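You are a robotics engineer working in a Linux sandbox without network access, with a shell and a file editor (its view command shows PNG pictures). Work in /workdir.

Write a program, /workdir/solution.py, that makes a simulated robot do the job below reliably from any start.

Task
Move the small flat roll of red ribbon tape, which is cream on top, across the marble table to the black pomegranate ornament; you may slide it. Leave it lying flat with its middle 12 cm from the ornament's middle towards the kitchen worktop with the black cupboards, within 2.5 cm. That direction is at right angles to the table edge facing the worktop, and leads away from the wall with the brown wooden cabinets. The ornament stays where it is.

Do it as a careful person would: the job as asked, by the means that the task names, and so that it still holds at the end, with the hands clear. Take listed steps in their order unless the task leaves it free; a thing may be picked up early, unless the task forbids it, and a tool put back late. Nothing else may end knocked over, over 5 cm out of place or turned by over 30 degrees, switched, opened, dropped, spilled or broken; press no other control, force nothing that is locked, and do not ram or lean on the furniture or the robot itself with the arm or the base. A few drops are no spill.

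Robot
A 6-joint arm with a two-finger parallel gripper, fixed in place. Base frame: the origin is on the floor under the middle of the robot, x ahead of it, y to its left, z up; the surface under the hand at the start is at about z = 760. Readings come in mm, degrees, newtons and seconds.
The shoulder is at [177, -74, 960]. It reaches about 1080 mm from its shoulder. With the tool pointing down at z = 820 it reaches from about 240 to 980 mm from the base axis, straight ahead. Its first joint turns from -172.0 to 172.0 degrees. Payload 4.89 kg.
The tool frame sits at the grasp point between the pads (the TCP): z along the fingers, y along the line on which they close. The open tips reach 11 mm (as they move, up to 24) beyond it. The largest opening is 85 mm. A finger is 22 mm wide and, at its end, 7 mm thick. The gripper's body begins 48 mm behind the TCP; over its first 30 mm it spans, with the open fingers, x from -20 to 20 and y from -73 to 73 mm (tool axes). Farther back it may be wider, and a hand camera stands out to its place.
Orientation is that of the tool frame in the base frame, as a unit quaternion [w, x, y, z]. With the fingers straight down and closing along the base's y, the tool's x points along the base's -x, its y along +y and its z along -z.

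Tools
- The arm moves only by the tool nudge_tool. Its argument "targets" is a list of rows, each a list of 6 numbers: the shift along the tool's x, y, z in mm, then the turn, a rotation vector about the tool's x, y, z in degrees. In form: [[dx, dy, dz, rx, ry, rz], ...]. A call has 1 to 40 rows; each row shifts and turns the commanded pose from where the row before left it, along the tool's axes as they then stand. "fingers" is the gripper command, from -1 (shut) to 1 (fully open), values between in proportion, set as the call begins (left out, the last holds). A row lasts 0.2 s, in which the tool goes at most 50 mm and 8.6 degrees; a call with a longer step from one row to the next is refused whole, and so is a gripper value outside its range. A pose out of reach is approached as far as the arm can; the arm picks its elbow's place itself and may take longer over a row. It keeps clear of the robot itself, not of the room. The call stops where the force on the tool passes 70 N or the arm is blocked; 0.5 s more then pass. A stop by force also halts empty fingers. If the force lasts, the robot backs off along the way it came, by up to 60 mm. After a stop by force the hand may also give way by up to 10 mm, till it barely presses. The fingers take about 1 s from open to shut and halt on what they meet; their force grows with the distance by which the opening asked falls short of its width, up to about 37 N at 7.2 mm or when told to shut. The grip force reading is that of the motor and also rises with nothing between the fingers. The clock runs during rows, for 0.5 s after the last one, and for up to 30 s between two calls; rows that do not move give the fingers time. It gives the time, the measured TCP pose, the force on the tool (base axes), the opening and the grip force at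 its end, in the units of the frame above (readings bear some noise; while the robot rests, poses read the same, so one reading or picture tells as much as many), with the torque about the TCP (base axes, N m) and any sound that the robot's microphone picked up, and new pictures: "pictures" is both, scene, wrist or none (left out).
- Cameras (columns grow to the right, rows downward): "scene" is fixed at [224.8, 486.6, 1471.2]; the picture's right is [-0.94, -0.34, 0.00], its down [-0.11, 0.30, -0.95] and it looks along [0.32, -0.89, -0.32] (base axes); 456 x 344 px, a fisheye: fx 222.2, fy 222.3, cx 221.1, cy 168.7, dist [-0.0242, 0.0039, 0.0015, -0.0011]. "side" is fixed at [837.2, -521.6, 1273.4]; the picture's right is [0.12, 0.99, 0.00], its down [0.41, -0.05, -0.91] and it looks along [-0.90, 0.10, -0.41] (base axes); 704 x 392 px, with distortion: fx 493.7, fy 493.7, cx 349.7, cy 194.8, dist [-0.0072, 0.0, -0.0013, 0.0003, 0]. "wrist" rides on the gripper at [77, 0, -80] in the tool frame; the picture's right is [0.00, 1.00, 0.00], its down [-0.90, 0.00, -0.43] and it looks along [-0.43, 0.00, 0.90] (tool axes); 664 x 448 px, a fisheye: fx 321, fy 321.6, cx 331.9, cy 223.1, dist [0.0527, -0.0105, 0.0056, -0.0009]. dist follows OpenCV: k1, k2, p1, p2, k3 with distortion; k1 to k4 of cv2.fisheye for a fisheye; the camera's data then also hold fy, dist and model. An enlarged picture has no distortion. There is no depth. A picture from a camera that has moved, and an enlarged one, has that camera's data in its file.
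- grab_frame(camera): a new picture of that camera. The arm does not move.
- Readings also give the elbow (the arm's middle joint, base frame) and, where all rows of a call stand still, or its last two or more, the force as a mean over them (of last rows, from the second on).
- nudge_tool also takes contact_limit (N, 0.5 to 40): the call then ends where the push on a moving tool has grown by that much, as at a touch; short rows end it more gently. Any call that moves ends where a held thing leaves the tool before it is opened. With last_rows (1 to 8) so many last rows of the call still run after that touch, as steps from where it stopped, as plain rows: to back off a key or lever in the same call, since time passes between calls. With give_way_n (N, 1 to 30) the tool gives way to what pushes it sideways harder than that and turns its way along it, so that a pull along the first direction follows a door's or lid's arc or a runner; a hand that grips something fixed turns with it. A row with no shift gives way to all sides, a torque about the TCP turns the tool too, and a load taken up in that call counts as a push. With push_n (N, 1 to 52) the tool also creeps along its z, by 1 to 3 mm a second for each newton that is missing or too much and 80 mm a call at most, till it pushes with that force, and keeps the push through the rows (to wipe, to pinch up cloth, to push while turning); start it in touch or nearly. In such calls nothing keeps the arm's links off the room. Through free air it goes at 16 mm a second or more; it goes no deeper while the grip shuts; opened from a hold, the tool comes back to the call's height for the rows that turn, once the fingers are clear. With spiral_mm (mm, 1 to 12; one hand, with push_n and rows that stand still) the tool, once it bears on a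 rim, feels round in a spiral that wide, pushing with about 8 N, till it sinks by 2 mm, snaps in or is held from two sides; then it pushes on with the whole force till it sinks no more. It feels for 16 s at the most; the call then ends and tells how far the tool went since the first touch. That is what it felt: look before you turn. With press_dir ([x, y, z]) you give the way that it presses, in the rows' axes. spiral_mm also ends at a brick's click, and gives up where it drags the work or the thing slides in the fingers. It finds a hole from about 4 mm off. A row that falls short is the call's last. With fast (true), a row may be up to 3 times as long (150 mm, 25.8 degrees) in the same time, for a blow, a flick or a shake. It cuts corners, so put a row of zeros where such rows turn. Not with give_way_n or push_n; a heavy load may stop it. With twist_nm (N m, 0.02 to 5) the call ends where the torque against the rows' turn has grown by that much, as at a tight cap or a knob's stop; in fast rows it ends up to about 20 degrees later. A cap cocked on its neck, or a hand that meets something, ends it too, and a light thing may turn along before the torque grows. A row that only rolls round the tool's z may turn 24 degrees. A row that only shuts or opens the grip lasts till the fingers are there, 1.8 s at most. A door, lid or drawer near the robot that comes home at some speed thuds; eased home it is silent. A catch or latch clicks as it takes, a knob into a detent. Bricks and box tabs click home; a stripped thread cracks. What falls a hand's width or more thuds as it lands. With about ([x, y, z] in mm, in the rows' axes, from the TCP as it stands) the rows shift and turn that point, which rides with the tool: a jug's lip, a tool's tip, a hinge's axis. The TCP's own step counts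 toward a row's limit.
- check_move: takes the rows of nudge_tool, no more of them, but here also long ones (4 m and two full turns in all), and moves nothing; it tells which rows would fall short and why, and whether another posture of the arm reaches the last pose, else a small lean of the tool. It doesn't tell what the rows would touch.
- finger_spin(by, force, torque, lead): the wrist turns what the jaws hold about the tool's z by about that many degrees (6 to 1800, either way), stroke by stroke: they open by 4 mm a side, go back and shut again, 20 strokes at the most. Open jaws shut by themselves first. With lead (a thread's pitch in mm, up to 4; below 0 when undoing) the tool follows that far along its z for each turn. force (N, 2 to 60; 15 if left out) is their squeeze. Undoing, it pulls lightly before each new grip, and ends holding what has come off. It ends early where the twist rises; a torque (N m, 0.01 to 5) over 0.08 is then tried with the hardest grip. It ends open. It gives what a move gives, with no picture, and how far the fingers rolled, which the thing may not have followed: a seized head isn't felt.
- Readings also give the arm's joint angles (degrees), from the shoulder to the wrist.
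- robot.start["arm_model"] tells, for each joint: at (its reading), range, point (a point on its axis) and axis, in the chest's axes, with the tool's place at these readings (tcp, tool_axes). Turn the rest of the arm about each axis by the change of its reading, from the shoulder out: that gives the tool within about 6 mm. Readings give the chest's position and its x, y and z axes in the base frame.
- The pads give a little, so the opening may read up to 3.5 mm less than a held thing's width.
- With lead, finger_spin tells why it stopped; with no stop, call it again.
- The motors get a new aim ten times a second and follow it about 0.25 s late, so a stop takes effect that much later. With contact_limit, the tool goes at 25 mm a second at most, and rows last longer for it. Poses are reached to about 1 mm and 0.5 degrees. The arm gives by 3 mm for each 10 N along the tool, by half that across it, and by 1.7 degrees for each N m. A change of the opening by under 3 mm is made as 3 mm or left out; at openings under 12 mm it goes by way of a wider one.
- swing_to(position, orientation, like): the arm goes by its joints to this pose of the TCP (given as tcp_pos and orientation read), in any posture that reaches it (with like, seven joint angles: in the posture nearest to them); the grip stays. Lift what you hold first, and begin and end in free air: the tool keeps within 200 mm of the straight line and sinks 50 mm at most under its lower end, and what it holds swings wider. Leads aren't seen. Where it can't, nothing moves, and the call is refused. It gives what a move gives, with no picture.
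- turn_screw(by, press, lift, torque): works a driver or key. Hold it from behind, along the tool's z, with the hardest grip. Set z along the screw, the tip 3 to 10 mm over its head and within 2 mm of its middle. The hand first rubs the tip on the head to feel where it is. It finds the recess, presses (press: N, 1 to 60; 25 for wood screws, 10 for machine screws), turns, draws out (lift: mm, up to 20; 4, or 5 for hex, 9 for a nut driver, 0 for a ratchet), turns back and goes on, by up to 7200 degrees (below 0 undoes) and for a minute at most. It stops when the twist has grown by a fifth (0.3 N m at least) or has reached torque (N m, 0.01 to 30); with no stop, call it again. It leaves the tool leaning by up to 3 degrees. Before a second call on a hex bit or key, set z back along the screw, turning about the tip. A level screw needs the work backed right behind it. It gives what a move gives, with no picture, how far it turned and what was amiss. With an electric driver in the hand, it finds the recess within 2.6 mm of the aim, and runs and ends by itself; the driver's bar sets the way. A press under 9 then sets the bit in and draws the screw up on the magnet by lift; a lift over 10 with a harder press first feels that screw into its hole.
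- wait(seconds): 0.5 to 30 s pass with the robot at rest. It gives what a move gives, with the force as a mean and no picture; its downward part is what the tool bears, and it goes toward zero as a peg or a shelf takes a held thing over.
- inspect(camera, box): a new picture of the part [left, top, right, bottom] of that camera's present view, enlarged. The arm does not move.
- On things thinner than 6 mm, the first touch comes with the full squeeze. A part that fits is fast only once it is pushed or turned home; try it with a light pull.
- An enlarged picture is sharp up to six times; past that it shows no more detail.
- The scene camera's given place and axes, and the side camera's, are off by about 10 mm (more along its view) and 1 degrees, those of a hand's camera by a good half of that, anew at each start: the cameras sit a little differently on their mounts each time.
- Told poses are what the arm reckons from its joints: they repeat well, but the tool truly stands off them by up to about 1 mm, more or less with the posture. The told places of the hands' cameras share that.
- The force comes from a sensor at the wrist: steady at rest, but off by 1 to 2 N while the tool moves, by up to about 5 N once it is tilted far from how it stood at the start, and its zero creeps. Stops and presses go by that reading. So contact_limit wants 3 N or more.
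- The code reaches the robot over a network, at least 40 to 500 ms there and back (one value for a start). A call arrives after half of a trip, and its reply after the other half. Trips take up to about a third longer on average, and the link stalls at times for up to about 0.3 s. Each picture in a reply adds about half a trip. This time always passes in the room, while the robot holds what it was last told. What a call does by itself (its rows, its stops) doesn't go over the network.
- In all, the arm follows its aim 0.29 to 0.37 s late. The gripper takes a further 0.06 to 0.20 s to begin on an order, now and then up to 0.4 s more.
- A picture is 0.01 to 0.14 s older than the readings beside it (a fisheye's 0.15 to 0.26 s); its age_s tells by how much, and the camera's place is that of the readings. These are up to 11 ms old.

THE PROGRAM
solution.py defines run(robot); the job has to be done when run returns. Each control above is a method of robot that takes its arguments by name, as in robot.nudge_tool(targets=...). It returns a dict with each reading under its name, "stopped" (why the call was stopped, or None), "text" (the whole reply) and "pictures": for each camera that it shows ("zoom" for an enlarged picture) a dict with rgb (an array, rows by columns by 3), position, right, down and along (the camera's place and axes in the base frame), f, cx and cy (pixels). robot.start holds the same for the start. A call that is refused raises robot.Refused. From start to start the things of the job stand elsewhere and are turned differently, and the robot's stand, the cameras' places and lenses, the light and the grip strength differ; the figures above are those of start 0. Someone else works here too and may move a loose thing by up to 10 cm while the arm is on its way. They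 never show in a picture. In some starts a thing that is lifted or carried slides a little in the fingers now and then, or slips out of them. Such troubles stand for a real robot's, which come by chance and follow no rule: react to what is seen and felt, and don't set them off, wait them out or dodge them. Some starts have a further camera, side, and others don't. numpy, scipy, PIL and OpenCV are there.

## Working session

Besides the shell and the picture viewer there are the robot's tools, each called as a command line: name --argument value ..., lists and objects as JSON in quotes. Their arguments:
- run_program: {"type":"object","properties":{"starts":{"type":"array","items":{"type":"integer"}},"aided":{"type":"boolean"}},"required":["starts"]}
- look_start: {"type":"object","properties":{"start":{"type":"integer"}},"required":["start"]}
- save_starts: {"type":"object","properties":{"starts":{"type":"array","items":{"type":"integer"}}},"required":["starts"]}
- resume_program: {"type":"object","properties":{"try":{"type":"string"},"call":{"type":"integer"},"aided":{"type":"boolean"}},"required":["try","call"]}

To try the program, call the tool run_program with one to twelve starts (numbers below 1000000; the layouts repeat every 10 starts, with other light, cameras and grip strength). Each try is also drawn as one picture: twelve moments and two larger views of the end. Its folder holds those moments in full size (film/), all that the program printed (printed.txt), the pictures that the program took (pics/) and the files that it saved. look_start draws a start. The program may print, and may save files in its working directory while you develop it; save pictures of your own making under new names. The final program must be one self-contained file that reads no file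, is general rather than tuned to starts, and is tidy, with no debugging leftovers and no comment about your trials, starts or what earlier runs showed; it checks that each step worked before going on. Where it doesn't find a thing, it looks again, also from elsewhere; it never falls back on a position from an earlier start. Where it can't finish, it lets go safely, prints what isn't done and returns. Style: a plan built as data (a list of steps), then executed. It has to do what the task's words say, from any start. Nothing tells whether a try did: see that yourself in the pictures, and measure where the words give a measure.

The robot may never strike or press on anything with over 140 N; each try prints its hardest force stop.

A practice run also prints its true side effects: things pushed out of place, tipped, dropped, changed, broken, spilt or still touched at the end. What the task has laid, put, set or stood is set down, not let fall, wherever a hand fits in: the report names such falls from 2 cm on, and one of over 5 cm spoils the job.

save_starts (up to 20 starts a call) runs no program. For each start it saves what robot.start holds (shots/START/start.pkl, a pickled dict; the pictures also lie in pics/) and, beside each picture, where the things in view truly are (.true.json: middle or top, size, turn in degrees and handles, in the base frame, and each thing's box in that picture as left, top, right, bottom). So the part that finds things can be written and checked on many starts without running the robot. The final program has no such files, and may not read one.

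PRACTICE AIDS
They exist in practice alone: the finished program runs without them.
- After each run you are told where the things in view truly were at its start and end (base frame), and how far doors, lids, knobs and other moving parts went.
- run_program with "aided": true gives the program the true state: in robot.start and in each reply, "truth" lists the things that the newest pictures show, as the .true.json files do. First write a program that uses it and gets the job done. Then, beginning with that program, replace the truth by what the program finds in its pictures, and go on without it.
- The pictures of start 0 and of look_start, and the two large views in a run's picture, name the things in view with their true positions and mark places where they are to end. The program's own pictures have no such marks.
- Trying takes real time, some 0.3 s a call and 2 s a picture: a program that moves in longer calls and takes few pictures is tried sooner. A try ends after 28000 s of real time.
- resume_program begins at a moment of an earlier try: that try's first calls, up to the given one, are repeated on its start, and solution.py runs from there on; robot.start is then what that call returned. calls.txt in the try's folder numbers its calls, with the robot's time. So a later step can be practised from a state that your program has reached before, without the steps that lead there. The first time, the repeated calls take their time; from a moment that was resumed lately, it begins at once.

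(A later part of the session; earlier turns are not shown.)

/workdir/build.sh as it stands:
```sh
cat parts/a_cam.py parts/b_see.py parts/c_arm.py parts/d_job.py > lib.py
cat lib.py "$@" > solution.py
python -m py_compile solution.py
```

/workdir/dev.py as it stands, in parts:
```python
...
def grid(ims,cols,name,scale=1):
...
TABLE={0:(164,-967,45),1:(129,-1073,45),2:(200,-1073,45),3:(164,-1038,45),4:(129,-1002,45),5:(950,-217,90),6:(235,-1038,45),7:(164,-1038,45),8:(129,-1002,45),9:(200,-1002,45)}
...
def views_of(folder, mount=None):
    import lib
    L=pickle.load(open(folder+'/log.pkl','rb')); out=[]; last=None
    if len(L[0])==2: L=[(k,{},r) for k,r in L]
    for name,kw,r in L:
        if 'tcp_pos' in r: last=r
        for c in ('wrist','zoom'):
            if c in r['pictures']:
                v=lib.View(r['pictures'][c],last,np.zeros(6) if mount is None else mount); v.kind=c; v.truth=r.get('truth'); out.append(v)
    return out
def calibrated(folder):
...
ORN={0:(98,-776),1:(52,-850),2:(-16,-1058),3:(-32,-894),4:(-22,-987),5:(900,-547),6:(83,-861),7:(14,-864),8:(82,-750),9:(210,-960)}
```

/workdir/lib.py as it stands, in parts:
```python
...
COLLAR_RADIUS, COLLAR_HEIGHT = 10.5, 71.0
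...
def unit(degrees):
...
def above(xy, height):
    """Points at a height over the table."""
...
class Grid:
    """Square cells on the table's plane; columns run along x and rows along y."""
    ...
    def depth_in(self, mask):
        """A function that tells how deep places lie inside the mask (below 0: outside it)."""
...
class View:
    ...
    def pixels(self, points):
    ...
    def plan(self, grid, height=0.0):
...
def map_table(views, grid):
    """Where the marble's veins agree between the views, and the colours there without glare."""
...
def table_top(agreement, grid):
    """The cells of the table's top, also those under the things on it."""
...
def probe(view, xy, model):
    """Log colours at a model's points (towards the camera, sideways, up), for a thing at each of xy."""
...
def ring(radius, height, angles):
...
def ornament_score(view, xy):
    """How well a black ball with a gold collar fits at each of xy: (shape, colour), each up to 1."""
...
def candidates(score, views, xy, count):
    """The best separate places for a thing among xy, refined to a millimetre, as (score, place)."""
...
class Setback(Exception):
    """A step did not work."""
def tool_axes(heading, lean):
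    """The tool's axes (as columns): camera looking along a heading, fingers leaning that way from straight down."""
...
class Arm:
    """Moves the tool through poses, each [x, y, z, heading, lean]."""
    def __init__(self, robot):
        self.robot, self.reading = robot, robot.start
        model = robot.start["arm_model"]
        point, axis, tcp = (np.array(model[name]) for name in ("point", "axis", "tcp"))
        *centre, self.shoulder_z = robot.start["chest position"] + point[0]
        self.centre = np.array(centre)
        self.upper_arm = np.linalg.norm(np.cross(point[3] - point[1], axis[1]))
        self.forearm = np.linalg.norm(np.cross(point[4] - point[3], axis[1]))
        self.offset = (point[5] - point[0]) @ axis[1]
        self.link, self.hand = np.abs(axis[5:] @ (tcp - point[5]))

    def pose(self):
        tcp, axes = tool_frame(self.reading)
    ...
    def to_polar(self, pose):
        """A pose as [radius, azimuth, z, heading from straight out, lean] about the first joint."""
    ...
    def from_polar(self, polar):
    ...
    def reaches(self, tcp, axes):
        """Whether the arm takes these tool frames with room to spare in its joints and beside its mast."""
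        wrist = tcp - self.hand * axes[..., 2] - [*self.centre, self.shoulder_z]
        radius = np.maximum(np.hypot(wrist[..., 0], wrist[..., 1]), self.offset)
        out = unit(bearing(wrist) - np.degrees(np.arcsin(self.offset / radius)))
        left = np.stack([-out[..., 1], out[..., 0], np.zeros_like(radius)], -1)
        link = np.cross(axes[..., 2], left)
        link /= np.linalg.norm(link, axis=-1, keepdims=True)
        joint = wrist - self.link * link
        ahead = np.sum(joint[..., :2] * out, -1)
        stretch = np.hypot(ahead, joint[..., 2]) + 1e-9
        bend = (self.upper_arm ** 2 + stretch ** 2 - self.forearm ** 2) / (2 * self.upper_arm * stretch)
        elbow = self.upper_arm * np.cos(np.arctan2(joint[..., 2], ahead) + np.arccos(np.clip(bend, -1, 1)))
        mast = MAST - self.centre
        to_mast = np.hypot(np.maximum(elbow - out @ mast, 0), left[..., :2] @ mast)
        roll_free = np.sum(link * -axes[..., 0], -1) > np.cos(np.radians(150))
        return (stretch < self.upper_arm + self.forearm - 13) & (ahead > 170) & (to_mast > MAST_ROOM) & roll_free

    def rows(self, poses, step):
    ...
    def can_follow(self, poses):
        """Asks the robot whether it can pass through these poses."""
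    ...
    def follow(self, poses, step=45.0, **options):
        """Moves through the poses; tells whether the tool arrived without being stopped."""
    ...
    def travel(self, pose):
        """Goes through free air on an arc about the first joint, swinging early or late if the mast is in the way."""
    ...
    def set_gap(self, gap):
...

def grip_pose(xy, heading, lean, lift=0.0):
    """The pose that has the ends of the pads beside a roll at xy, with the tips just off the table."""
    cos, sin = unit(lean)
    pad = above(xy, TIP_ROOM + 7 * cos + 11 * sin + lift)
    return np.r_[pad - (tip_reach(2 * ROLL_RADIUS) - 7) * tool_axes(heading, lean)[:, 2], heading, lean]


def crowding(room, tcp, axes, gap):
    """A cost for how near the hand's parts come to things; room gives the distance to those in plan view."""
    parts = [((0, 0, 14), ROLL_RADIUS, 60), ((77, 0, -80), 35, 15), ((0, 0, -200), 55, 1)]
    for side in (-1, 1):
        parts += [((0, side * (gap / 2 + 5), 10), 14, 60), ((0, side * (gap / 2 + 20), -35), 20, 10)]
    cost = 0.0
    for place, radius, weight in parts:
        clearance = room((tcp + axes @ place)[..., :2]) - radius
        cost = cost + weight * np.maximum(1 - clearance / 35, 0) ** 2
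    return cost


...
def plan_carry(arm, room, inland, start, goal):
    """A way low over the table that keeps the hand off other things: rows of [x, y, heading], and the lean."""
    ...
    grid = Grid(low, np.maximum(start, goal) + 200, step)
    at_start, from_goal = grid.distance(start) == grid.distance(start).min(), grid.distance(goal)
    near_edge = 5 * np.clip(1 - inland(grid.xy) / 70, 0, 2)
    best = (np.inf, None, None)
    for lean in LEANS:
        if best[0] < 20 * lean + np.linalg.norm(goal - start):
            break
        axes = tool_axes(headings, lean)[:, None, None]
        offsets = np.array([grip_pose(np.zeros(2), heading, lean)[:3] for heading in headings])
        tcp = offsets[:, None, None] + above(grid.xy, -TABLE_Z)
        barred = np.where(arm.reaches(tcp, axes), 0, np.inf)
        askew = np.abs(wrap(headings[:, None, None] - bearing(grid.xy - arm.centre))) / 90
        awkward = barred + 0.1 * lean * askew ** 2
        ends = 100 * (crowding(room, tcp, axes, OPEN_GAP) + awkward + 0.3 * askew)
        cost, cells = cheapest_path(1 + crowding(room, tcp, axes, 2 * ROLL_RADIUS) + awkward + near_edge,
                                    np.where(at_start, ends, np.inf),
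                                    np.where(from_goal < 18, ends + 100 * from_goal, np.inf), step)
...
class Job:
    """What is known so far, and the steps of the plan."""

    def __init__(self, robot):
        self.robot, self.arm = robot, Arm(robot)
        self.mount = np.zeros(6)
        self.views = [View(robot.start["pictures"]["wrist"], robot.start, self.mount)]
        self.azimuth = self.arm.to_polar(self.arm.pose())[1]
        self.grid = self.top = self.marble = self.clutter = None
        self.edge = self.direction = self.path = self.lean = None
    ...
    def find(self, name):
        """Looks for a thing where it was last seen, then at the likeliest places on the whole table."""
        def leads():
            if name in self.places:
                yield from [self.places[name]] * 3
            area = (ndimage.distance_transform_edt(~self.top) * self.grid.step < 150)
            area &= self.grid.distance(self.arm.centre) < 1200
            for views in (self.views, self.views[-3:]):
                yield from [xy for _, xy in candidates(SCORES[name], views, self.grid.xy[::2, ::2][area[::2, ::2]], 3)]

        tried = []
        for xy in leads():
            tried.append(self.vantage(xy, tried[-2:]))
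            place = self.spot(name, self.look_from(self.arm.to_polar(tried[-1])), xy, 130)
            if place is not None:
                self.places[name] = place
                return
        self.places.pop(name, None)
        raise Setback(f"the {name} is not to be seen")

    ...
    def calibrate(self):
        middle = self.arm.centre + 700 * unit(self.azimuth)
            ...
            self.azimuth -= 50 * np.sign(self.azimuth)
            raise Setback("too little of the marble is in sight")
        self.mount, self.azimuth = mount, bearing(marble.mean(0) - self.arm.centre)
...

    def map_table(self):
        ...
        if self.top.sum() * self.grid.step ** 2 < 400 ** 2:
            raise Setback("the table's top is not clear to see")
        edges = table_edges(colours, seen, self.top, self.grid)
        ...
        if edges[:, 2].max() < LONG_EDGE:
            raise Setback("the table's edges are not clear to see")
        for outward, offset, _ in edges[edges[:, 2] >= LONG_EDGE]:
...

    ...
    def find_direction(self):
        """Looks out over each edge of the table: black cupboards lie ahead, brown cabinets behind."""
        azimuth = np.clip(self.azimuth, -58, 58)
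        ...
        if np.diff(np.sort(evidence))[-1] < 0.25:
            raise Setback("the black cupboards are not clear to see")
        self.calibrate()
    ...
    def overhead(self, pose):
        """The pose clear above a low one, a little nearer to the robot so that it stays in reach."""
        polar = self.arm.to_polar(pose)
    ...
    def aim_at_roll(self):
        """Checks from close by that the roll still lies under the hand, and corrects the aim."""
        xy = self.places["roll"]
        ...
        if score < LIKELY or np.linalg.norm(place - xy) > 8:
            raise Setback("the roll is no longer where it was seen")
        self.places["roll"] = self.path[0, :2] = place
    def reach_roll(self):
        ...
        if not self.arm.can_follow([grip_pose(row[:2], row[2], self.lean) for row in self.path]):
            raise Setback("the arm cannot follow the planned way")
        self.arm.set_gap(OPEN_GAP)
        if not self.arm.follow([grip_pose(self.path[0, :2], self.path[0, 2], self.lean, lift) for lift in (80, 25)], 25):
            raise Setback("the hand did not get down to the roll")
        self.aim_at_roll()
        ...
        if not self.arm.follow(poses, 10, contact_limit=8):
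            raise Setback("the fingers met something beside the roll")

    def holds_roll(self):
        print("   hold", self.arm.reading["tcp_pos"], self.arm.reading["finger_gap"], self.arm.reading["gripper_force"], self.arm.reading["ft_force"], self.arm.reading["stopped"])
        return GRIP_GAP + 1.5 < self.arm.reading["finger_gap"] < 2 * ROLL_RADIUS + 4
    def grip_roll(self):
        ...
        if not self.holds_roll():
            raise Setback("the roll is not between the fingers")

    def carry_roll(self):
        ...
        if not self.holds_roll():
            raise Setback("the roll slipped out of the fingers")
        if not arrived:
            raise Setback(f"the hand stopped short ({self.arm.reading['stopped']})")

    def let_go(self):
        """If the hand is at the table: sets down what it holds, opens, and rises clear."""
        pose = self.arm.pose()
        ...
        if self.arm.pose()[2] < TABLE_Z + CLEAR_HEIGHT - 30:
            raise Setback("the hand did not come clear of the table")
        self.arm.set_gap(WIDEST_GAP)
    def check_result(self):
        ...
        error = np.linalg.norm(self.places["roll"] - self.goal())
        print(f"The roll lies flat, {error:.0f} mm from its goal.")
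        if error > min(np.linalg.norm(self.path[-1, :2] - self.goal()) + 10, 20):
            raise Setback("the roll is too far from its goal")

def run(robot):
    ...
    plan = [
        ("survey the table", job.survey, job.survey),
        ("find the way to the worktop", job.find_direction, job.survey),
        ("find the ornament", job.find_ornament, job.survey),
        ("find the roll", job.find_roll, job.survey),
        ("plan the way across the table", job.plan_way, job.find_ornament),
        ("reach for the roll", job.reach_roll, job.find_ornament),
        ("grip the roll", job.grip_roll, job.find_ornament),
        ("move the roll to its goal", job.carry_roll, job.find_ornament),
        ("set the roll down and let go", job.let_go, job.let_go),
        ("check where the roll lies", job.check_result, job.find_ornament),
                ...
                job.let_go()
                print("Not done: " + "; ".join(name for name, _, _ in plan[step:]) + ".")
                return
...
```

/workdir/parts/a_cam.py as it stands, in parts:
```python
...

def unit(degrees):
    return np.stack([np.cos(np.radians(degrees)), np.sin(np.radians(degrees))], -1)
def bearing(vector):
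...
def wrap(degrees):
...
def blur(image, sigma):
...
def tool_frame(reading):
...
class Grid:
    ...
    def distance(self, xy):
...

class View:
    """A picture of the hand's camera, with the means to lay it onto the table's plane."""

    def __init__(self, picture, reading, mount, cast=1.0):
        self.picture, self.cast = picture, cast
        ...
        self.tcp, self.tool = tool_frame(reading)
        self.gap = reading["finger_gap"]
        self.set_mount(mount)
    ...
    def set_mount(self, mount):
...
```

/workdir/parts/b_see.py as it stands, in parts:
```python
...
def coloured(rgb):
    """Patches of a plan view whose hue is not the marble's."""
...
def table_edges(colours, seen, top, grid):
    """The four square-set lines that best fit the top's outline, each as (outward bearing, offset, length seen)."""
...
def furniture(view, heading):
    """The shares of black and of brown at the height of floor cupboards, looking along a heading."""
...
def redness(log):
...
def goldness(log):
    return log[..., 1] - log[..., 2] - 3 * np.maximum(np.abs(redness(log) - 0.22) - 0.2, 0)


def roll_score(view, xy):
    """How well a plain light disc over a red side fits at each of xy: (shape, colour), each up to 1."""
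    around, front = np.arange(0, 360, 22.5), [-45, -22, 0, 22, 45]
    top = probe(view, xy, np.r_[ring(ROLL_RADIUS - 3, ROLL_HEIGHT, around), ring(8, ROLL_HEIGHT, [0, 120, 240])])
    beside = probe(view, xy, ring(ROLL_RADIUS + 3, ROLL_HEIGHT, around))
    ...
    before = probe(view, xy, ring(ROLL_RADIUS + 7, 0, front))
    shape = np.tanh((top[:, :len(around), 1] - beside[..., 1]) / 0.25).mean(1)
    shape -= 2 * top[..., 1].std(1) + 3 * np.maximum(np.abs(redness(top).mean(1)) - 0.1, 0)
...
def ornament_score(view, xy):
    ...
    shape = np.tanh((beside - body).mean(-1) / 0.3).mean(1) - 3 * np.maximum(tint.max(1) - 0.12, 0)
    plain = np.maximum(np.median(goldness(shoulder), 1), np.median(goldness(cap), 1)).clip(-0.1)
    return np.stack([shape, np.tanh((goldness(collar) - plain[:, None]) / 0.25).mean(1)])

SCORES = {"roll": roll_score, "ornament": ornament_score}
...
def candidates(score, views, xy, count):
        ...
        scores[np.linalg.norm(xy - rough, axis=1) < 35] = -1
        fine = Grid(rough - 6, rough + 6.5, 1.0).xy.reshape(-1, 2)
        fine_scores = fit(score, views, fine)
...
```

View /workdir/pics/a.png

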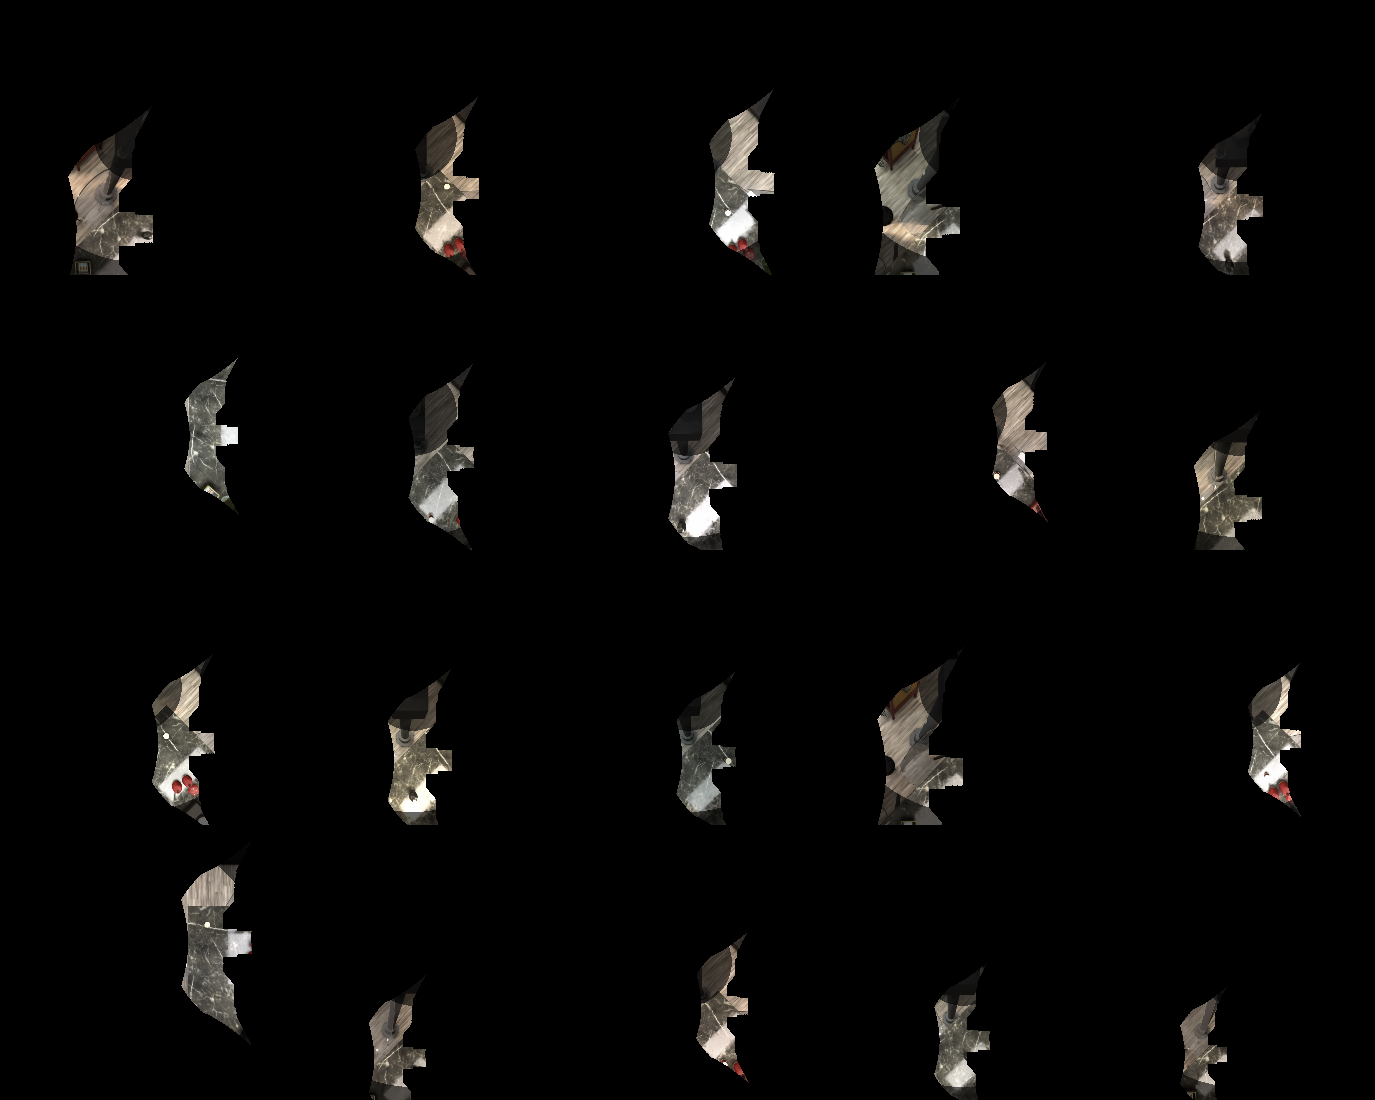

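```bash
cd /workdir && cat > t6.py <<'E'
from dev import *
from lib import *
import sys
rows=[]
for f in [f for a in sys.argv[1:] for f in sorted(glob.glob(f'runs/{a}_start*'))]:
    V,g,s=calibrated(f); W=[v for v in V if v.kind=='wrist']; Z=[v for v in V if v.kind=='zoom']
    c=np.array(TABLE[s%10][:2])+unit(TABLE[s%10][2])*300+unit(TABLE[s%10][2]+90)*300; gg=Grid(c-130,c+130,4.)
    m=np.median(np.concatenate([a[b] for a,b in [w.plan(gg) for w in W[:11]]]),0)
    for z in Z:
        z.cast=m/m.mean()
        p=z.picture; d=z.axes@[(332-p['cx'])/p['f'],(332-p['cy'])/p['f'],1]; c=(z.eye+d*(790-z.eye[2])/d[2])[:2]
        for sc,pl in candidates(ornament_score,[z],Grid(c-130,c+130,3.).xy.reshape(-1,2),2):
            true=np.linalg.norm(pl-ORN[s%10])<25
            if (true and np.linalg.norm(c-pl)<20) or (not true and sc>0.42):
                col=np.median(probe(z,pl[None],ring(COLLAR_RADIUS,COLLAR_HEIGHT,[-60,-30,0,30,60]))[0],0)
                sh=np.median(probe(z,pl[None],ring(23,53,[-70,-35,0,35,70]))[0],0)
                cap=np.median(probe(z,pl[None],ring(7,76,[140,180,220]))[0],0)
                rows.append((true,s,sc,*ornament_score(z,pl[None])[:,0],*[x for q in (col,sh,cap) for x in (q[0]-q[1],q[1]-q[2],q[1]-np.log(m.mean()+12))]))
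rows.sort()
print('true s score shape colour | collar RG GB L | shoulder | cap')
for r in rows: print(int(r[0]),r[1],' '.join(f'{x:5.2f}'+(' |' if i%3==2 else '') for i,x in enumerate(r[2:])))
E
python t6.py 007
```

```text
true s score shape colour | collar RG GB L | shoulder | cap
0 0  0.43  0.37  0.33 |  0.24  0.15 -0.98 |  0.02  0.02 -0.60 |  0.49  0.26 -1.06 |
0 0  0.44  0.53  0.37 |  0.02 -0.00 -0.55 |  0.02  0.18 -0.50 | -0.01  0.04 -0.33 |
0 5  0.46  0.32  0.68 |  0.34  0.51 -0.53 |  0.53  0.36 -0.66 |  0.24  0.22 -0.09 |
0 5  0.46  0.33  0.65 |  0.35  0.53 -0.45 |  0.55  0.36 -0.57 |  0.20  0.21  0.05 |
0 5  0.46  0.36  0.60 |  0.34  0.50 -0.48 |  0.55  0.35 -0.62 |  0.16  0.22 -0.01 |
0 5  0.48  0.31  0.74 |  0.32  0.54 -0.50 |  0.55  0.38 -0.64 |  0.16  0.22 -0.06 |
0 5  0.59  0.40  0.90 | -0.09  0.62 -0.64 | -0.14  0.44 -0.83 | -0.29  0.73 -0.05 |
0 5  0.61  0.41  0.92 | -0.09  0.64 -0.60 | -0.13  0.41 -0.80 | -0.29  0.72 -0.03 |
0 5  0.61  0.41  0.89 | -0.10  0.64 -0.62 | -0.16  0.41 -0.81 | -0.28  0.75 -0.05 |
0 5  0.62  0.42  0.92 | -0.08  0.65 -0.59 | -0.13  0.41 -0.78 | -0.27  0.73 -0.02 |
0 5  0.63  0.43  0.91 | -0.09  0.64 -0.60 | -0.15  0.41 -0.78 | -0.29  0.72 -0.00 |
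0 5  0.64  0.45  0.90 | -0.12  0.66 -0.65 | -0.18  0.44 -0.83 | -0.29  0.72 -0.07 |
0 5  0.65  0.48  0.88 | -0.11  0.66 -0.67 | -0.14  0.44 -0.87 | -0.29  0.73 -0.08 |
0 5  0.65  0.48  0.88 | -0.11  0.66 -0.55 | -0.17  0.44 -0.73 | -0.29  0.72  0.01 |
0 6  0.44  0.47  0.43 |  0.01  0.04 -1.18 | -0.02  0.01 -0.74 | -0.02 -0.08  0.76 |
0 8  0.44  0.61  0.14 |  0.04  0.06 -1.11 |  0.00  0.02 -0.52 | -0.03  0.06 -0.49 |
0 8  0.50  0.51  0.49 |  0.04 -0.01 -0.55 | -0.00  0.06 -0.44 | -0.03  0.09 -0.29 |
0 9  0.55  0.92  0.32 |  0.01  0.08 -1.11 |  0.00  0.01 -0.54 | -0.00  0.02 -0.31 |
0 9  0.55  0.98  0.28 |  0.01  0.11 -1.15 |  0.01  0.04 -0.68 |  0.01  0.02 -0.37 |
0 9  0.61  0.95  0.40 |  0.03  0.09 -1.25 |  0.02  0.02 -0.63 |  0.00  0.01 -0.43 |
0 19  0.51  0.99  0.19 |  0.02  0.11 -1.44 |  0.03  0.05 -1.04 |  0.01 -0.00 -0.87 |
0 19  0.58  0.83  0.41 |  0.04  0.08 -1.45 |  0.01  0.00 -0.54 | -0.01  0.03 -0.95 |
1 0  0.83  0.70  0.82 |  0.09  0.15 -0.04 |  0.01  0.02 -0.85 | -0.01 -0.07 -0.27 |
1 0  0.90  0.81  0.97 |  0.21  0.47 -0.16 | -0.00  0.05 -1.21 | -0.01 -0.09  0.08 |
1 0  0.91  0.79  0.94 |  0.14  0.48  0.31 |  0.02  0.01 -0.89 |  0.00 -0.07 -0.15 |
1 0  0.92  0.84  0.98 |  0.21  0.52 -0.09 | -0.00  0.05 -1.14 | -0.01 -0.09  0.10 |
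1 1  0.89  0.89  0.89 |  0.28  0.43 -1.23 |  0.02  0.02 -0.87 |  0.01 -0.00 -0.35 |
1 1  0.90  0.79  0.80 |  0.14  0.25  0.29 |  0.01  0.04 -0.93 | -0.01 -0.05 -0.15 |
1 4  0.84  0.74  0.95 |  0.13  0.26 -1.05 | -0.00  0.02 -0.93 | -0.05 -0.06 -0.56 |
1 4  0.85  0.77  0.94 |  0.17  0.38 -1.20 |  0.01  0.02 -0.67 | -0.05 -0.05 -0.35 |
1 6  0.87  0.73  0.95 |  0.18  0.44  0.01 |  0.01  0.01 -1.14 | -0.00 -0.08  0.01 |
1 6  0.88  0.80  0.95 |  0.07  0.45  0.25 | -0.01  0.01 -0.89 |  0.00 -0.02 -0.38 |
1 6  0.89  0.73  0.95 |  0.18  0.36  0.10 | -0.02  0.03 -1.05 | -0.02 -0.05 -0.26 |
1 7  0.82  0.70  0.88 |  0.18  0.46  0.17 |  0.01  0.03 -0.83 | -0.02 -0.06 -0.20 |
1 7  0.87  0.78  0.87 |  0.17  0.49  0.36 | -0.00 -0.01 -0.78 |  0.01 -0.02 -0.18 |
1 7  0.91  0.85  0.92 |  0.17  0.28 -0.16 | -0.00 -0.02 -0.73 | -0.02 -0.05 -0.17 |
1 8  0.90  0.82  0.95 |  0.20  0.43  0.10 |  0.05 -0.02 -0.94 | -0.00 -0.08 -0.26 |
1 8  0.91  0.81  0.96 |  0.20  0.50  0.14 |  0.03  0.02 -0.96 | -0.02 -0.07 -0.21 |
1 9  0.86  0.74  0.97 |  0.21  0.47  0.16 | -0.02 -0.02 -0.54 | -0.02 -0.10  0.87 |
1 9  0.86  0.75  0.98 |  0.21  0.48  0.04 | -0.01 -0.01 -0.41 | -0.02 -0.11  0.88 |
1 9  0.86  0.74  0.97 |  0.21  0.47  0.15 | -0.01 -0.02 -0.58 | -0.02 -0.10  0.83 |
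1 12  0.85  0.74  0.93 |  0.20  0.48 -0.07 |  0.03  0.05 -0.97 |  0.01  0.00 -0.48 |
1 12  0.87  0.83  0.91 |  0.19  0.42  0.13 |  0.02  0.04 -0.84 |  0.01 -0.00 -0.33 |
1 14  0.82  0.73  0.94 |  0.20  0.39 -0.93 |  0.03 -0.02 -0.69 |  0.00 -0.01 -0.32 |
1 14  0.82  0.72  0.91 |  0.11  0.33 -0.55 |  0.00  0.01 -0.93 | -0.00 -0.04 -0.54 |
1 19  0.81  0.61  0.97 |  0.21  0.52 -0.24 |  0.09 -0.03 -1.12 | -0.03 -0.08  0.71 |
1 19  0.85  0.70  0.95 |  0.19  0.48 -0.05 |  0.02  0.02 -1.03 | -0.01 -0.07  0.14 |
```

```bash
cd /workdir && python - <<'E'
import re
p='parts/b_see.py'; s=open(p).read()
s=s.replace('''    return log[..., 1] - log[..., 2] - 3 * np.maximum(np.abs(redness(log) - 0.22) - 0.2, 0)
''','''    return np.minimum(log[..., 1] - log[..., 2], 2.5 * redness(log)) - 3 * np.maximum(redness(log) - 0.4, 0)
''')
s=s.replace('''    plain = np.maximum(np.median(goldness(shoulder), 1), np.median(goldness(cap), 1)).clip(-0.1)
    return np.stack([shape, np.tanh((goldness(collar) - plain[:, None]) / 0.25).mean(1)])''','''    plain = np.maximum(np.ptp(np.median(shoulder, 1), axis=1) - 0.05, np.median(goldness(cap), 1)).clip(0.02)
    return np.stack([shape, np.tanh((goldness(collar) - plain[:, None]) / 0.2).mean(1)])''')
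open(p,'w').write(s)
E
sh build.sh && time python t4.py 004 007
```

```text
004_start0 | roll 0.48/0.34 | ornament 0.53/0.31 
004_start1 | roll 0.63/0.35 | ornament 0.58/0.21 
004_start11 | roll 0.50/0.36 | ornament 0.54/0.23 
004_start14 | roll 0.69/0.37 | ornament 0.59/0.29 
004_start2 | roll 0.68/0.35 | ornament 0.53/0.31 
004_start3 | roll 0.63/0.34 | ornament 0.67/0.29 
004_start4 | roll 0.65/0.37 | ornament 0.54/0.21 
004_start5 | roll 0.80/0.29 | ornament 0.39/0.31 
004_start6 | roll 0.74/0.33 | ornament 0.60/0.27 
004_start7 | roll 0.77/0.37 | ornament 0.57/0.38 
004_start8 | roll 0.69/0.40 | ornament 0.71/0.35 
004_start9 | roll 0.70/0.35 | ornament 0.52/0.35 
007_start0 | roll 0.61/0.34 zoom 0.89/0.15 err 1.4 | ornament 0.55/0.38 zoom 0.79/0.41 err 0.6 
007_start1 | roll 0.63/0.35 zoom 0.95/0.07 err 1.1 | ornament 0.53/0.27 zoom 0.89/0.18 err 4.9 
007_start12 | roll 0.69/0.41 zoom 0.91/0.10 err 0.7 | ornament 0.70/0.28 zoom 0.87/0.29 err -0.5 
007_start14 | roll 0.67/0.38 zoom 0.84/0.10 err -0.9 | ornament 0.58/0.30 zoom 0.81/0.02 err 0.3 
007_start19 | roll 0.63/0.35 zoom 0.91/0.00 err 0.8 | ornament 0.49/0.27 zoom 0.84/0.38 err 1.1 
007_start3 | roll 0.61/0.35 | ornament 0.69/0.29 
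007_start4 | roll 0.62/0.38 zoom 0.89/0.00 err 0.8 | ornament 0.45/0.30 zoom 0.82/0.17 err 2.8 
007_start5 | roll 0.83/0.30 zoom 0.86/0.34 err 1.1 | ornament 0.00/0.31 zoom 0.00/0.21 err 0.0 
007_start6 | roll 0.77/0.35 zoom 0.88/0.04 err 1.4 | ornament 0.68/0.25 zoom 0.87/0.20 err 1.5 
007_start7 | roll 0.74/0.37 zoom 0.85/0.13 err 2.6 | ornament 0.68/0.28 zoom 0.83/0.11 err 3.8 
007_start8 | roll 0.88/0.35 zoom 0.90/0.37 err -0.1 | ornament 0.44/0.13 zoom 0.90/0.27 err -0.2 
007_start9 | roll 0.77/0.35 zoom 0.95/0.21 err 1.3 | ornament 0.54/0.35 zoom 0.85/0.22 err 1.3 
real	2m22.427s
user	4m28.056s
sys	0m7.319s
```

```bash
cd /workdir && cat > t7.py <<'E'
from dev import *
from lib import *
import sys
f=sys.argv[1]
V,g,s=calibrated(f); W=[v for v in V if v.kind=='wrist'][:11]
ag,col,seen=map_table(W,g); top=table_top(ag,g); m=np.median(col[top],0)
for v in V: v.cast=m/m.mean()
o=np.array(ORN[s%10],float)
print(candidates(ornament_score,W,Grid(o-20,o+20,3.).xy.reshape(-1,2),1), g.depth_in(top)(o[None]))
ims=[]
for v in W:
    print(ornament_score(v,o[None]).ravel().round(2))
    px=v.pixels(above(o,33)); ims.append(cv2.resize(cv2.getRectSubPix(v.rgb,(60,60),tuple(map(float,px))),(240,240),interpolation=cv2.INTER_CUBIC)*1.3)
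grid(ims,6,'b.png')
grid([col[::-1],(ag*255)[::-1],(top*255)[::-1]],3,'a.png',0.7)
E
python t7.py runs/007_start5
```

```text
[(np.float64(0.2572935028082353), array([ 900.12667851, -551.00000306]))] [359.9]
[nan nan]
[ 0.63 -0.11]
[nan nan]
[nan nan]
[nan nan]
[nan nan]
[nan nan]
[nan nan]
[0.62 0.16]
[0.55 0.16]
[nan nan]
```

View /workdir/pics/a.png

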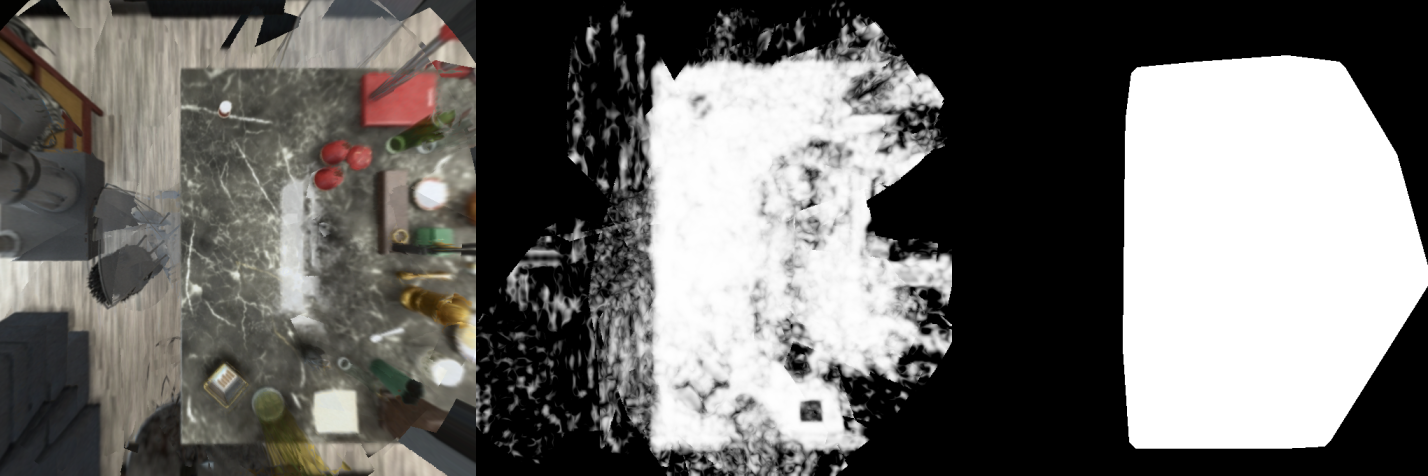

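View /workdir/pics/b.png

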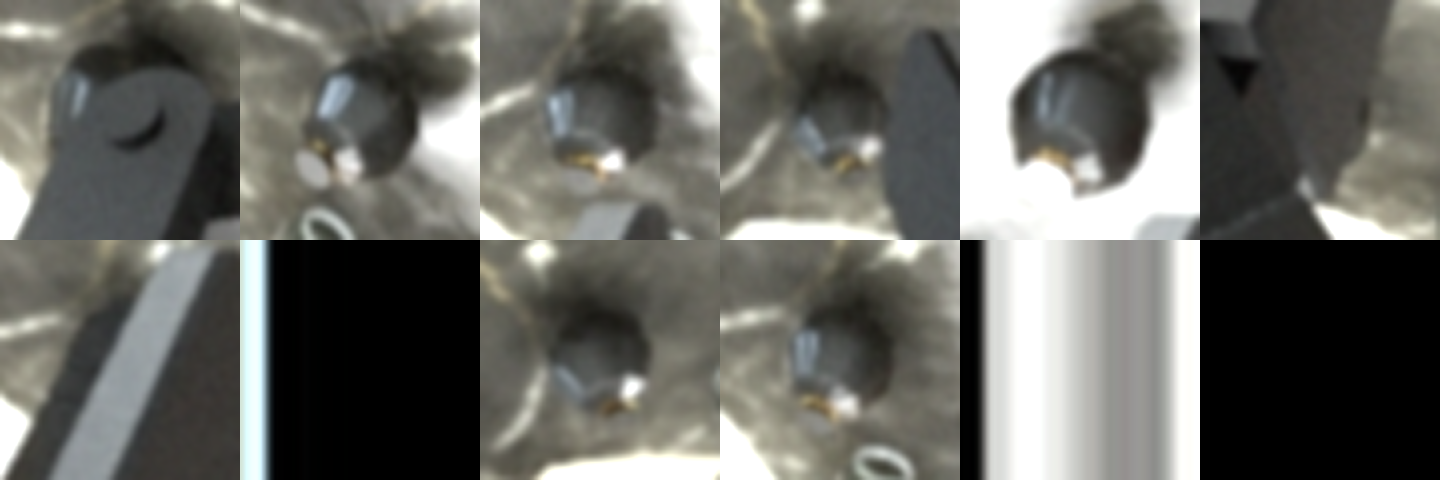

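```bash
cd /workdir && cp -r parts parts_007 && cat > parts/d_job.py <<'E'


class Job:
    """What is known so far, and the steps of the plan."""

    def __init__(self, robot):
        self.robot, self.arm = robot, Arm(robot)
        self.mount, self.cast = np.zeros(6), 1.0
        self.views, self.places, self.surveys = [], {}, 0
        self.azimuth = self.grid = self.top = self.clutter = None
        self.edge = self.direction = self.path = self.lean = None

    # Looking

    def view(self, picture):
        return View(picture, self.arm.reading, self.mount, self.cast)

    def look(self):
        return self.view(self.robot.grab_frame(camera="wrist")["pictures"]["wrist"])

    def look_from(self, polar):
        self.arm.travel(self.arm.from_polar(polar))
        self.views.append(self.look())
        return self.views[-1]

    def enlarge(self, view, xy, span):
        """An enlarged picture of what lies within span of xy in the present view."""
        size, point = np.array(view.rgb.shape[1::-1]), above(xy, ORNAMENT_BELLY)
        half = np.clip(span * view.picture["f"] / np.linalg.norm(point - view.eye), size[0] / 12, size[1] / 3)
        middle = np.clip(view.pixels(point), half, size - half)
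        box = [int(value) for value in np.r_[middle - half, middle + half]]
        return self.view(self.robot.inspect(camera="wrist", box=box)["pictures"]["zoom"])

    def vantage(self, xy, tried):
        """A pose high and near the robot that sees xy at a slant, away from the poses already tried."""
        options = []
        for radius, azimuth, height in itertools.product((420, 500, 580, 660), range(-90, 91, 6), (280, 380)):
            tcp = above(self.arm.centre + radius * unit(azimuth), height)
            slant = (np.linalg.norm(xy - tcp[:2]) + CAMERA[0]) / (height - CAMERA[2])
            pose = np.r_[tcp, bearing(xy - tcp[:2]), np.clip(np.degrees(np.arctan(slant)) - 15, 0, 35)]
            if self.arm.reaches(tcp, tool_axes(*pose[3:])):
                cost = abs(slant - 0.75) + np.linalg.norm(tcp - self.arm.pose()[:3]) / 1500
                cost += abs(self.arm.to_polar(pose)[3]) / 400
                options.append((cost + sum(np.linalg.norm(tcp[:2] - old[:2]) < 150 for old in tried), pose))
        return min(options, key=lambda option: option[0])[1]

    def spot(self, name, view, xy):
        """Closes in on a thing near xy in the present view; notes its place and tells whether it is there."""
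        for span, step, needed in ((SEARCH_SPAN, 3.0, LIKELY), (12, 2.0, SURE)):
            close = self.enlarge(view, xy, span + 60)
            score, xy = candidates(SCORES[name], [close], around(xy, span, step), 3)[0]
            print("   spot", name, span, round(score, 2), xy.round(1))
            if score < needed:
                return False
        self.places[name] = xy
        return True

    def leads(self, name):
        """Where to look for a thing: where it was last seen, then the likeliest places on the table."""
        if name in self.places:
            yield from [self.places.pop(name)] * 3
        area = (self.grid.depth_in(self.top)(self.grid.xy) > -150) & (self.grid.distance(self.arm.centre) < 1200)
        cells = self.grid.xy[::2, ::2][area[::2, ::2]]
        for first in (0, -4):
            found = candidates(SCORES[name], self.views[first:], cells, 4)
            print("   leads", name, [(round(s, 2), xy.round().tolist()) for s, xy in found])
            yield from [xy for _, xy in found + found[:1]]

    def find(self, name):
        tried = []
        for xy in self.leads(name):
            tried.append(self.vantage(xy, tried[-2:]))
            if self.spot(name, self.look_from(self.arm.to_polar(tried[-1])), xy):
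                return
        raise Setback(f"the {name} is not to be seen")

    def calibrate(self, grid):
        """Corrects the camera's mount in all views, and returns places where marble was seen."""
        mount, marble = calibrate(self.views, grid)
        if len(marble) < 20:
            raise Setback("too little of the marble is in sight")
        self.mount = mount
        for view in self.views:
            view.set_mount(mount)
        return marble

    def map_table(self):
        """Works out the table's top, its edges, what stands on it, and the camera's colour cast."""
        self.calibrate(self.grid)
        agreement, colours, seen = map_table(self.views, self.grid)
        self.top = table_top(agreement, self.grid)
        if self.top.sum() * self.grid.step ** 2 < LONG_EDGE ** 2:
            raise Setback("the table's top is not clear to see")
        edges = table_edges(colours, seen, self.top, self.grid)
        print("   edge", edges.round(1).tolist(), round(self.azimuth))
        if edges[:, 2].max() < LONG_EDGE:
            raise Setback("the table's edges are not clear to see")
        tint = np.median(colours[self.top], 0)
        tint /= tint.mean()
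        self.edge, self.cast = edges[0, 0], self.cast * tint
        for view in self.views:
            view.cast = self.cast
        for outward, offset, _ in edges[edges[:, 2] >= LONG_EDGE]:
            self.top &= self.grid.xy @ unit(outward) < offset
        covered = ndimage.binary_opening(blur(agreement, 3) < 0.55, iterations=5)
        self.clutter = self.top & (coloured(colours / tint) | covered)

    def goal(self):
        return self.places["ornament"] + GOAL_DISTANCE * unit(self.direction)

    # Handling

    def over_roll(self, lift):
        return grip_pose(self.path[0], self.lean, lift)

    def overhead(self, pose):
        """The pose clear above a low one, a little nearer to the robot so that it stays in reach."""
        radius, azimuth, _, turn, lean = self.arm.to_polar(pose)
        return self.arm.from_polar([radius - 30 * (radius > 700), azimuth, TABLE_Z + CLEAR_HEIGHT, turn, lean])

    def aim_at_roll(self):
        """Checks from close by that the roll still lies under the hand, and corrects the aim."""
        xy = self.places["roll"]
        score, place = candidates(roll_score, [self.look()], around(xy, 14, 2.0), 1)[0]
        print("   aim", round(score, 2), place.round(1))
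        if score < LIKELY or np.linalg.norm(place - xy) > 8:
            raise Setback("the roll is no longer where it was seen")
        self.places["roll"] = self.path[0, :2] = place

    def holds_roll(self):
        print("   hold", *[self.arm.reading.get(k) for k in ("tcp_pos", "finger_gap", "gripper_force", "ft_force", "stopped")])
        return GRIP_GAP + 1.5 < self.arm.reading["finger_gap"] < 2 * ROLL_RADIUS + 4

    def hand_is_low(self):
        return self.arm.pose()[2] < TABLE_Z + CLEAR_HEIGHT - 30

    # The steps of the plan

    def survey(self):
        """Looks round in a fan to find the marble, then at the table from several sides, and maps it."""
        height = TABLE_Z + SURVEY_HEIGHT - 50 * (self.surveys % 3)
        self.views, self.surveys = [], self.surveys + 1
        fan = np.linspace(-66, 66, 6) * (1 if self.arm.to_polar(self.arm.pose())[1] < 0 else -1)
        for azimuth in fan:
            self.look_from([560, azimuth, height, 0.4 * azimuth, 22])
        marble = self.calibrate(Grid(self.arm.centre - [700, 1100], self.arm.centre + 1100, 2.5))
        self.azimuth = bearing(marble.mean(0) - self.arm.centre)
        middle, far = (self.arm.centre + distance * unit(self.azimuth) for distance in (700, 1000))
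        self.grid = Grid(middle - 850, middle + 850, 2.5)
        for radius, swing, glance, lean in ((680, 20, 0, 15), (450, 0, 45, 8), (450, 0, 0, 8), (450, 0, -45, 15),
                                            (680, -20, 0, 15), (680, -20, -50, 20)):
            azimuth = np.clip(self.azimuth, -65, 65) + swing
            heading = bearing(far - self.arm.centre - radius * unit(azimuth)) + glance
            self.look_from([radius, azimuth, height - 40, wrap(heading - azimuth), lean])
        self.map_table()

    def find_direction(self):
        """Looks out over each edge of the table: black cupboards lie ahead, brown cabinets behind."""
        azimuth = np.clip(self.azimuth, -58, 58)
        headings, shares = self.edge + np.arange(0, 360, 90), np.zeros((4, 2))
        turns = wrap(headings - azimuth + 15) - 15
        for k in np.argsort(turns):
            view = self.look_from([500, azimuth, TABLE_Z + SURVEY_HEIGHT, np.clip(turns[k], -170, 145), 30])
            shares[k] = furniture(view, headings[k])
        evidence = shares[:, 0] + np.roll(shares[:, 1], 2)
        print("   room", evidence.round(2))
        if np.diff(np.sort(evidence))[-1] < 0.25:
            raise Setback("the black cupboards are not clear to see")
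        self.direction = headings[np.argmax(evidence)]

    def find_things(self):
        self.find("ornament")
        self.find("roll")

    def plan_way(self):
        rgb, seen = self.views[-1].plan(self.grid, ROLL_HEIGHT)
        things = self.clutter | (coloured(rgb) & seen & self.top)
        things &= self.grid.distance(self.places["roll"]) > ROLL_RADIUS + 8
        things |= self.grid.distance(self.places["ornament"]) < ORNAMENT_RADIUS + 3
        room, inland = (self.grid.depth_in(mask) for mask in (~things, self.top))
        self.path, self.lean = plan_carry(self.arm, room, inland, self.places["roll"], self.goal())
        print("   path", self.lean, self.path[0].round(), self.path[-1].round(), len(self.path))

    def reach_roll(self):
        try:
            self.arm.travel(self.overhead(self.over_roll(0)))
            if not self.arm.can_follow([grip_pose(place, self.lean) for place in self.path]):
                raise Setback("the arm cannot follow the planned way")
        except Setback:
            self.arm.spare += 10
            raise
        self.aim_at_roll()
        self.arm.set_gap(OPEN_GAP)

    def lower_hand(self):
        if not self.arm.follow([self.over_roll(80), self.over_roll(25)], 25, contact_limit=12):
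            raise Setback("the hand did not get down to the roll")
        self.aim_at_roll()
        if not self.arm.follow([self.over_roll(20), self.over_roll(0)], 10, contact_limit=8):
            tcp, axes = tool_frame(self.arm.reading)
            for side in (-1, 1):
                self.clutter |= self.grid.distance(tcp[:2] + side * (OPEN_GAP / 2 + 5) * axes[:2, 1]) < 8
            raise Setback("the fingers met something beside the roll")

    def grip_roll(self):
        self.arm.set_gap(GRIP_GAP)
        if not self.holds_roll():
            raise Setback("the roll is not between the fingers")

    def carry_roll(self):
        arrived = self.arm.follow([grip_pose(place, self.lean, CARRY_LIFT) for place in self.path], 30)
        self.places["roll"] = self.arm.pose()[:2]
        if not self.holds_roll():
            raise Setback("the roll slipped out of the fingers")
        if not arrived:
            raise Setback(f"the hand stopped short ({self.arm.reading['stopped']})")

    def let_go(self):
        """If the hand is at the table: sets down what it holds, opens, and rises clear."""
        if self.hand_is_low():
            pose = self.arm.pose()
            pose[2] = grip_pose(pose[[0, 1, 3]], pose[4], -1)[2]
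            if self.holds_roll():
                self.arm.follow([pose], 3, contact_limit=4)
                print("   down", self.arm.reading["tcp_pos"], self.arm.reading["ft_force"], self.arm.reading["stopped"])
            self.arm.set_gap(OPEN_GAP)
            pose[2] = max(self.arm.pose()[2], pose[2] + 80)
            self.arm.follow([pose, self.overhead(pose)], 30)
        if self.hand_is_low():
            raise Setback("the hand did not come clear of the table")
        self.arm.set_gap(WIDEST_GAP)

    def check_result(self):
        self.find("roll")
        if not self.spot("ornament", self.views[-1], self.places["ornament"]):
            self.find("ornament")
        error = np.linalg.norm(self.places["roll"] - self.goal())
        print(f"The roll lies flat, {error:.0f} mm from its goal.")
        if error > min(np.linalg.norm(self.path[-1, :2] - self.goal()) + 10, 20):
            raise Setback("the roll is too far from its goal")


def run(robot):
    job = Job(robot)
    plan = [
        Step("survey the table", job.survey, fall_back=job.survey),
        Step("find the way to the worktop", job.find_direction, fall_back=job.survey),
        Step("find the ornament and the roll", job.find_things, fall_back=job.survey),
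        Step("plan the way across the table", job.plan_way, fall_back=job.survey),
        Step("bring the hand over the roll", job.reach_roll, fall_back=job.find_things),
        Step("lower the fingers round the roll", job.lower_hand, fall_back=job.find_things),
        Step("grip the roll", job.grip_roll, fall_back=job.find_things),
        Step("move the roll to its goal", job.carry_roll, fall_back=job.find_things),
        Step("set the roll down and let go", job.let_go, fall_back=job.let_go),
        Step("confirm where the roll lies", job.check_result, fall_back=job.find_things),
    ]
    actions, done = [step.action for step in plan], 0
    for _ in range(MOST_SETBACKS):
        try:
            job.let_go()
            for step in plan[done:]:
                step.action()
                done += 1
            print("Done.")
            return
        except (Setback, robot.Refused) as trouble:
            print(f"Could not {plan[done].name}: {trouble}.")
            done = actions.index(plan[done].fall_back)
    with contextlib.suppress(Setback, robot.Refused):
        job.let_go()
    print("Not done: " + "; ".join(step.name for step in plan[done:]) + ".")
E
python - <<'E'
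p='parts/a_cam.py'; s=open(p).read()
head=s[:s.index('def unit')]
new='''"""Moves the roll of ribbon tape to 12 cm from the black pomegranate ornament, towards the kitchen worktop.

All looking is done with the hand's camera. The marble's veins calibrate that camera and show the table's top;
the table's edges and the cupboards beyond them give the direction. The roll is carried just over the top.
Lengths are in mm and angles in degrees, in the base frame.
"""
import collections
import contextlib
import itertools

import cv2
import numpy as np
from scipy import ndimage, optimize, sparse
from scipy.spatial.transform import Rotation

# The table and the things.
TABLE_Z = 760.0
LONG_EDGE = 400.0  # a straight outline this long is an edge of the table
ROLL_RADIUS, ROLL_HEIGHT = 22.0, 16.0
ORNAMENT_RADIUS, ORNAMENT_BELLY, ORNAMENT_HEIGHT = 31.0, 33.0, 76.0
COLLAR_RADIUS, COLLAR_HEIGHT = 10.5, 71.0  # the ornament's gold crown
GOAL_DISTANCE = 120.0

# Looking.
LIKELY, SURE = 0.3, 0.62  # scores at which a thing is worth a closer look, and is taken as found
SEARCH_SPAN = 130.0  # how far round a lead a thing is looked for
SURVEY_HEIGHT = 420.0

# The robot and its moves; heights are over the table.
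CAMERA = (77.0, 0.0, -80.0)  # in the tool's frame
MAST, MAST_ROOM = np.array([-83.0, -160.0]), 102.0  # the robot's own mast, which the upper arm has to pass
WIDEST_GAP, OPEN_GAP, GRIP_GAP = 85.0, 70.0, 38.0
TIP_ROOM, CARRY_LIFT, CLEAR_HEIGHT = 2.5, 6.0, 160.0
LEANS = (0, 10, 18, 25, 32)  # leaning fingers reach farther
MOST_ROWS, STILL = 40, [0.0] * 6
MOST_SETBACKS = 10

Step = collections.namedtuple("Step", "name action fall_back")


'''
s=new+s[len(head):]
s=s.replace('''class View:
''','''def around(xy, span, step):
    """A list of places that fill a square about xy."""
    return Grid(xy - span, xy + span + step / 2, step).xy.reshape(-1, 2)


class View:
''').replace("mount, cast=1.0):","mount, cast):")
open(p,'w').write(s)
p='parts/b_see.py'; s=open(p).read()
s=s.replace("Grid(rough - 6, rough + 6.5, 1.0).xy.reshape(-1, 2)","around(rough, 6, 1.0)")
s=s.replace("around, front = np","rim, front = np").replace("ROLL_HEIGHT, around)","ROLL_HEIGHT, rim)").replace("len(around)","len(rim)")
open(p,'w').write(s)
p='parts/c_arm.py'; s=open(p).read()
s=s.replace("self.link, self.hand = np.abs(axis[5:] @ (tcp - point[5]))\n","self.link, self.hand = np.abs(axis[5:] @ (tcp - point[5]))\n        self.spare = 13.0\n")
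s=s.replace("""        return (stretch < self.upper_arm + self.forearm - 13) & (ahead > 170) & (to_mast > MAST_ROOM) & roll_free
""","""        spare = np.minimum(self.upper_arm + self.forearm - stretch, to_mast - MAST_ROOM)
        return (spare > self.spare) & (ahead > 170) & roll_free
""")
s=s.replace('''def grip_pose(xy, heading, lean, lift=0.0):
    """The pose that has the ends of the pads beside a roll at xy, with the tips just off the table."""
    cos, sin = unit(lean)
    pad = above(xy, TIP''','''def grip_pose(place, lean, lift=0.0):
    """The pose that has the pads' ends beside a roll at a place [x, y, heading], the tips just off the table."""
    *xy, heading = place
    cos, sin = unit(lean)
    pad = above(xy, TIP''')
s=s.replace("grip_pose(np.zeros(2), heading, lean)","grip_pose([0, 0, heading], lean)").replace("((77, 0, -80), 35, 15)","(CAMERA, 35, 15)")
open(p,'w').write(s)
p='dev.py'; s=open(p).read()
s=s.replace("np.zeros(6) if mount is None else mount)","np.zeros(6) if mount is None else mount,1.0)").replace("[:11]","[:16]")
open(p,'w').write(s)
E
sh build.sh parts/z_log.py; python -m pyflakes lib.py 2>&1 | head
```

```text
python3.13: No module named pyflakes
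```

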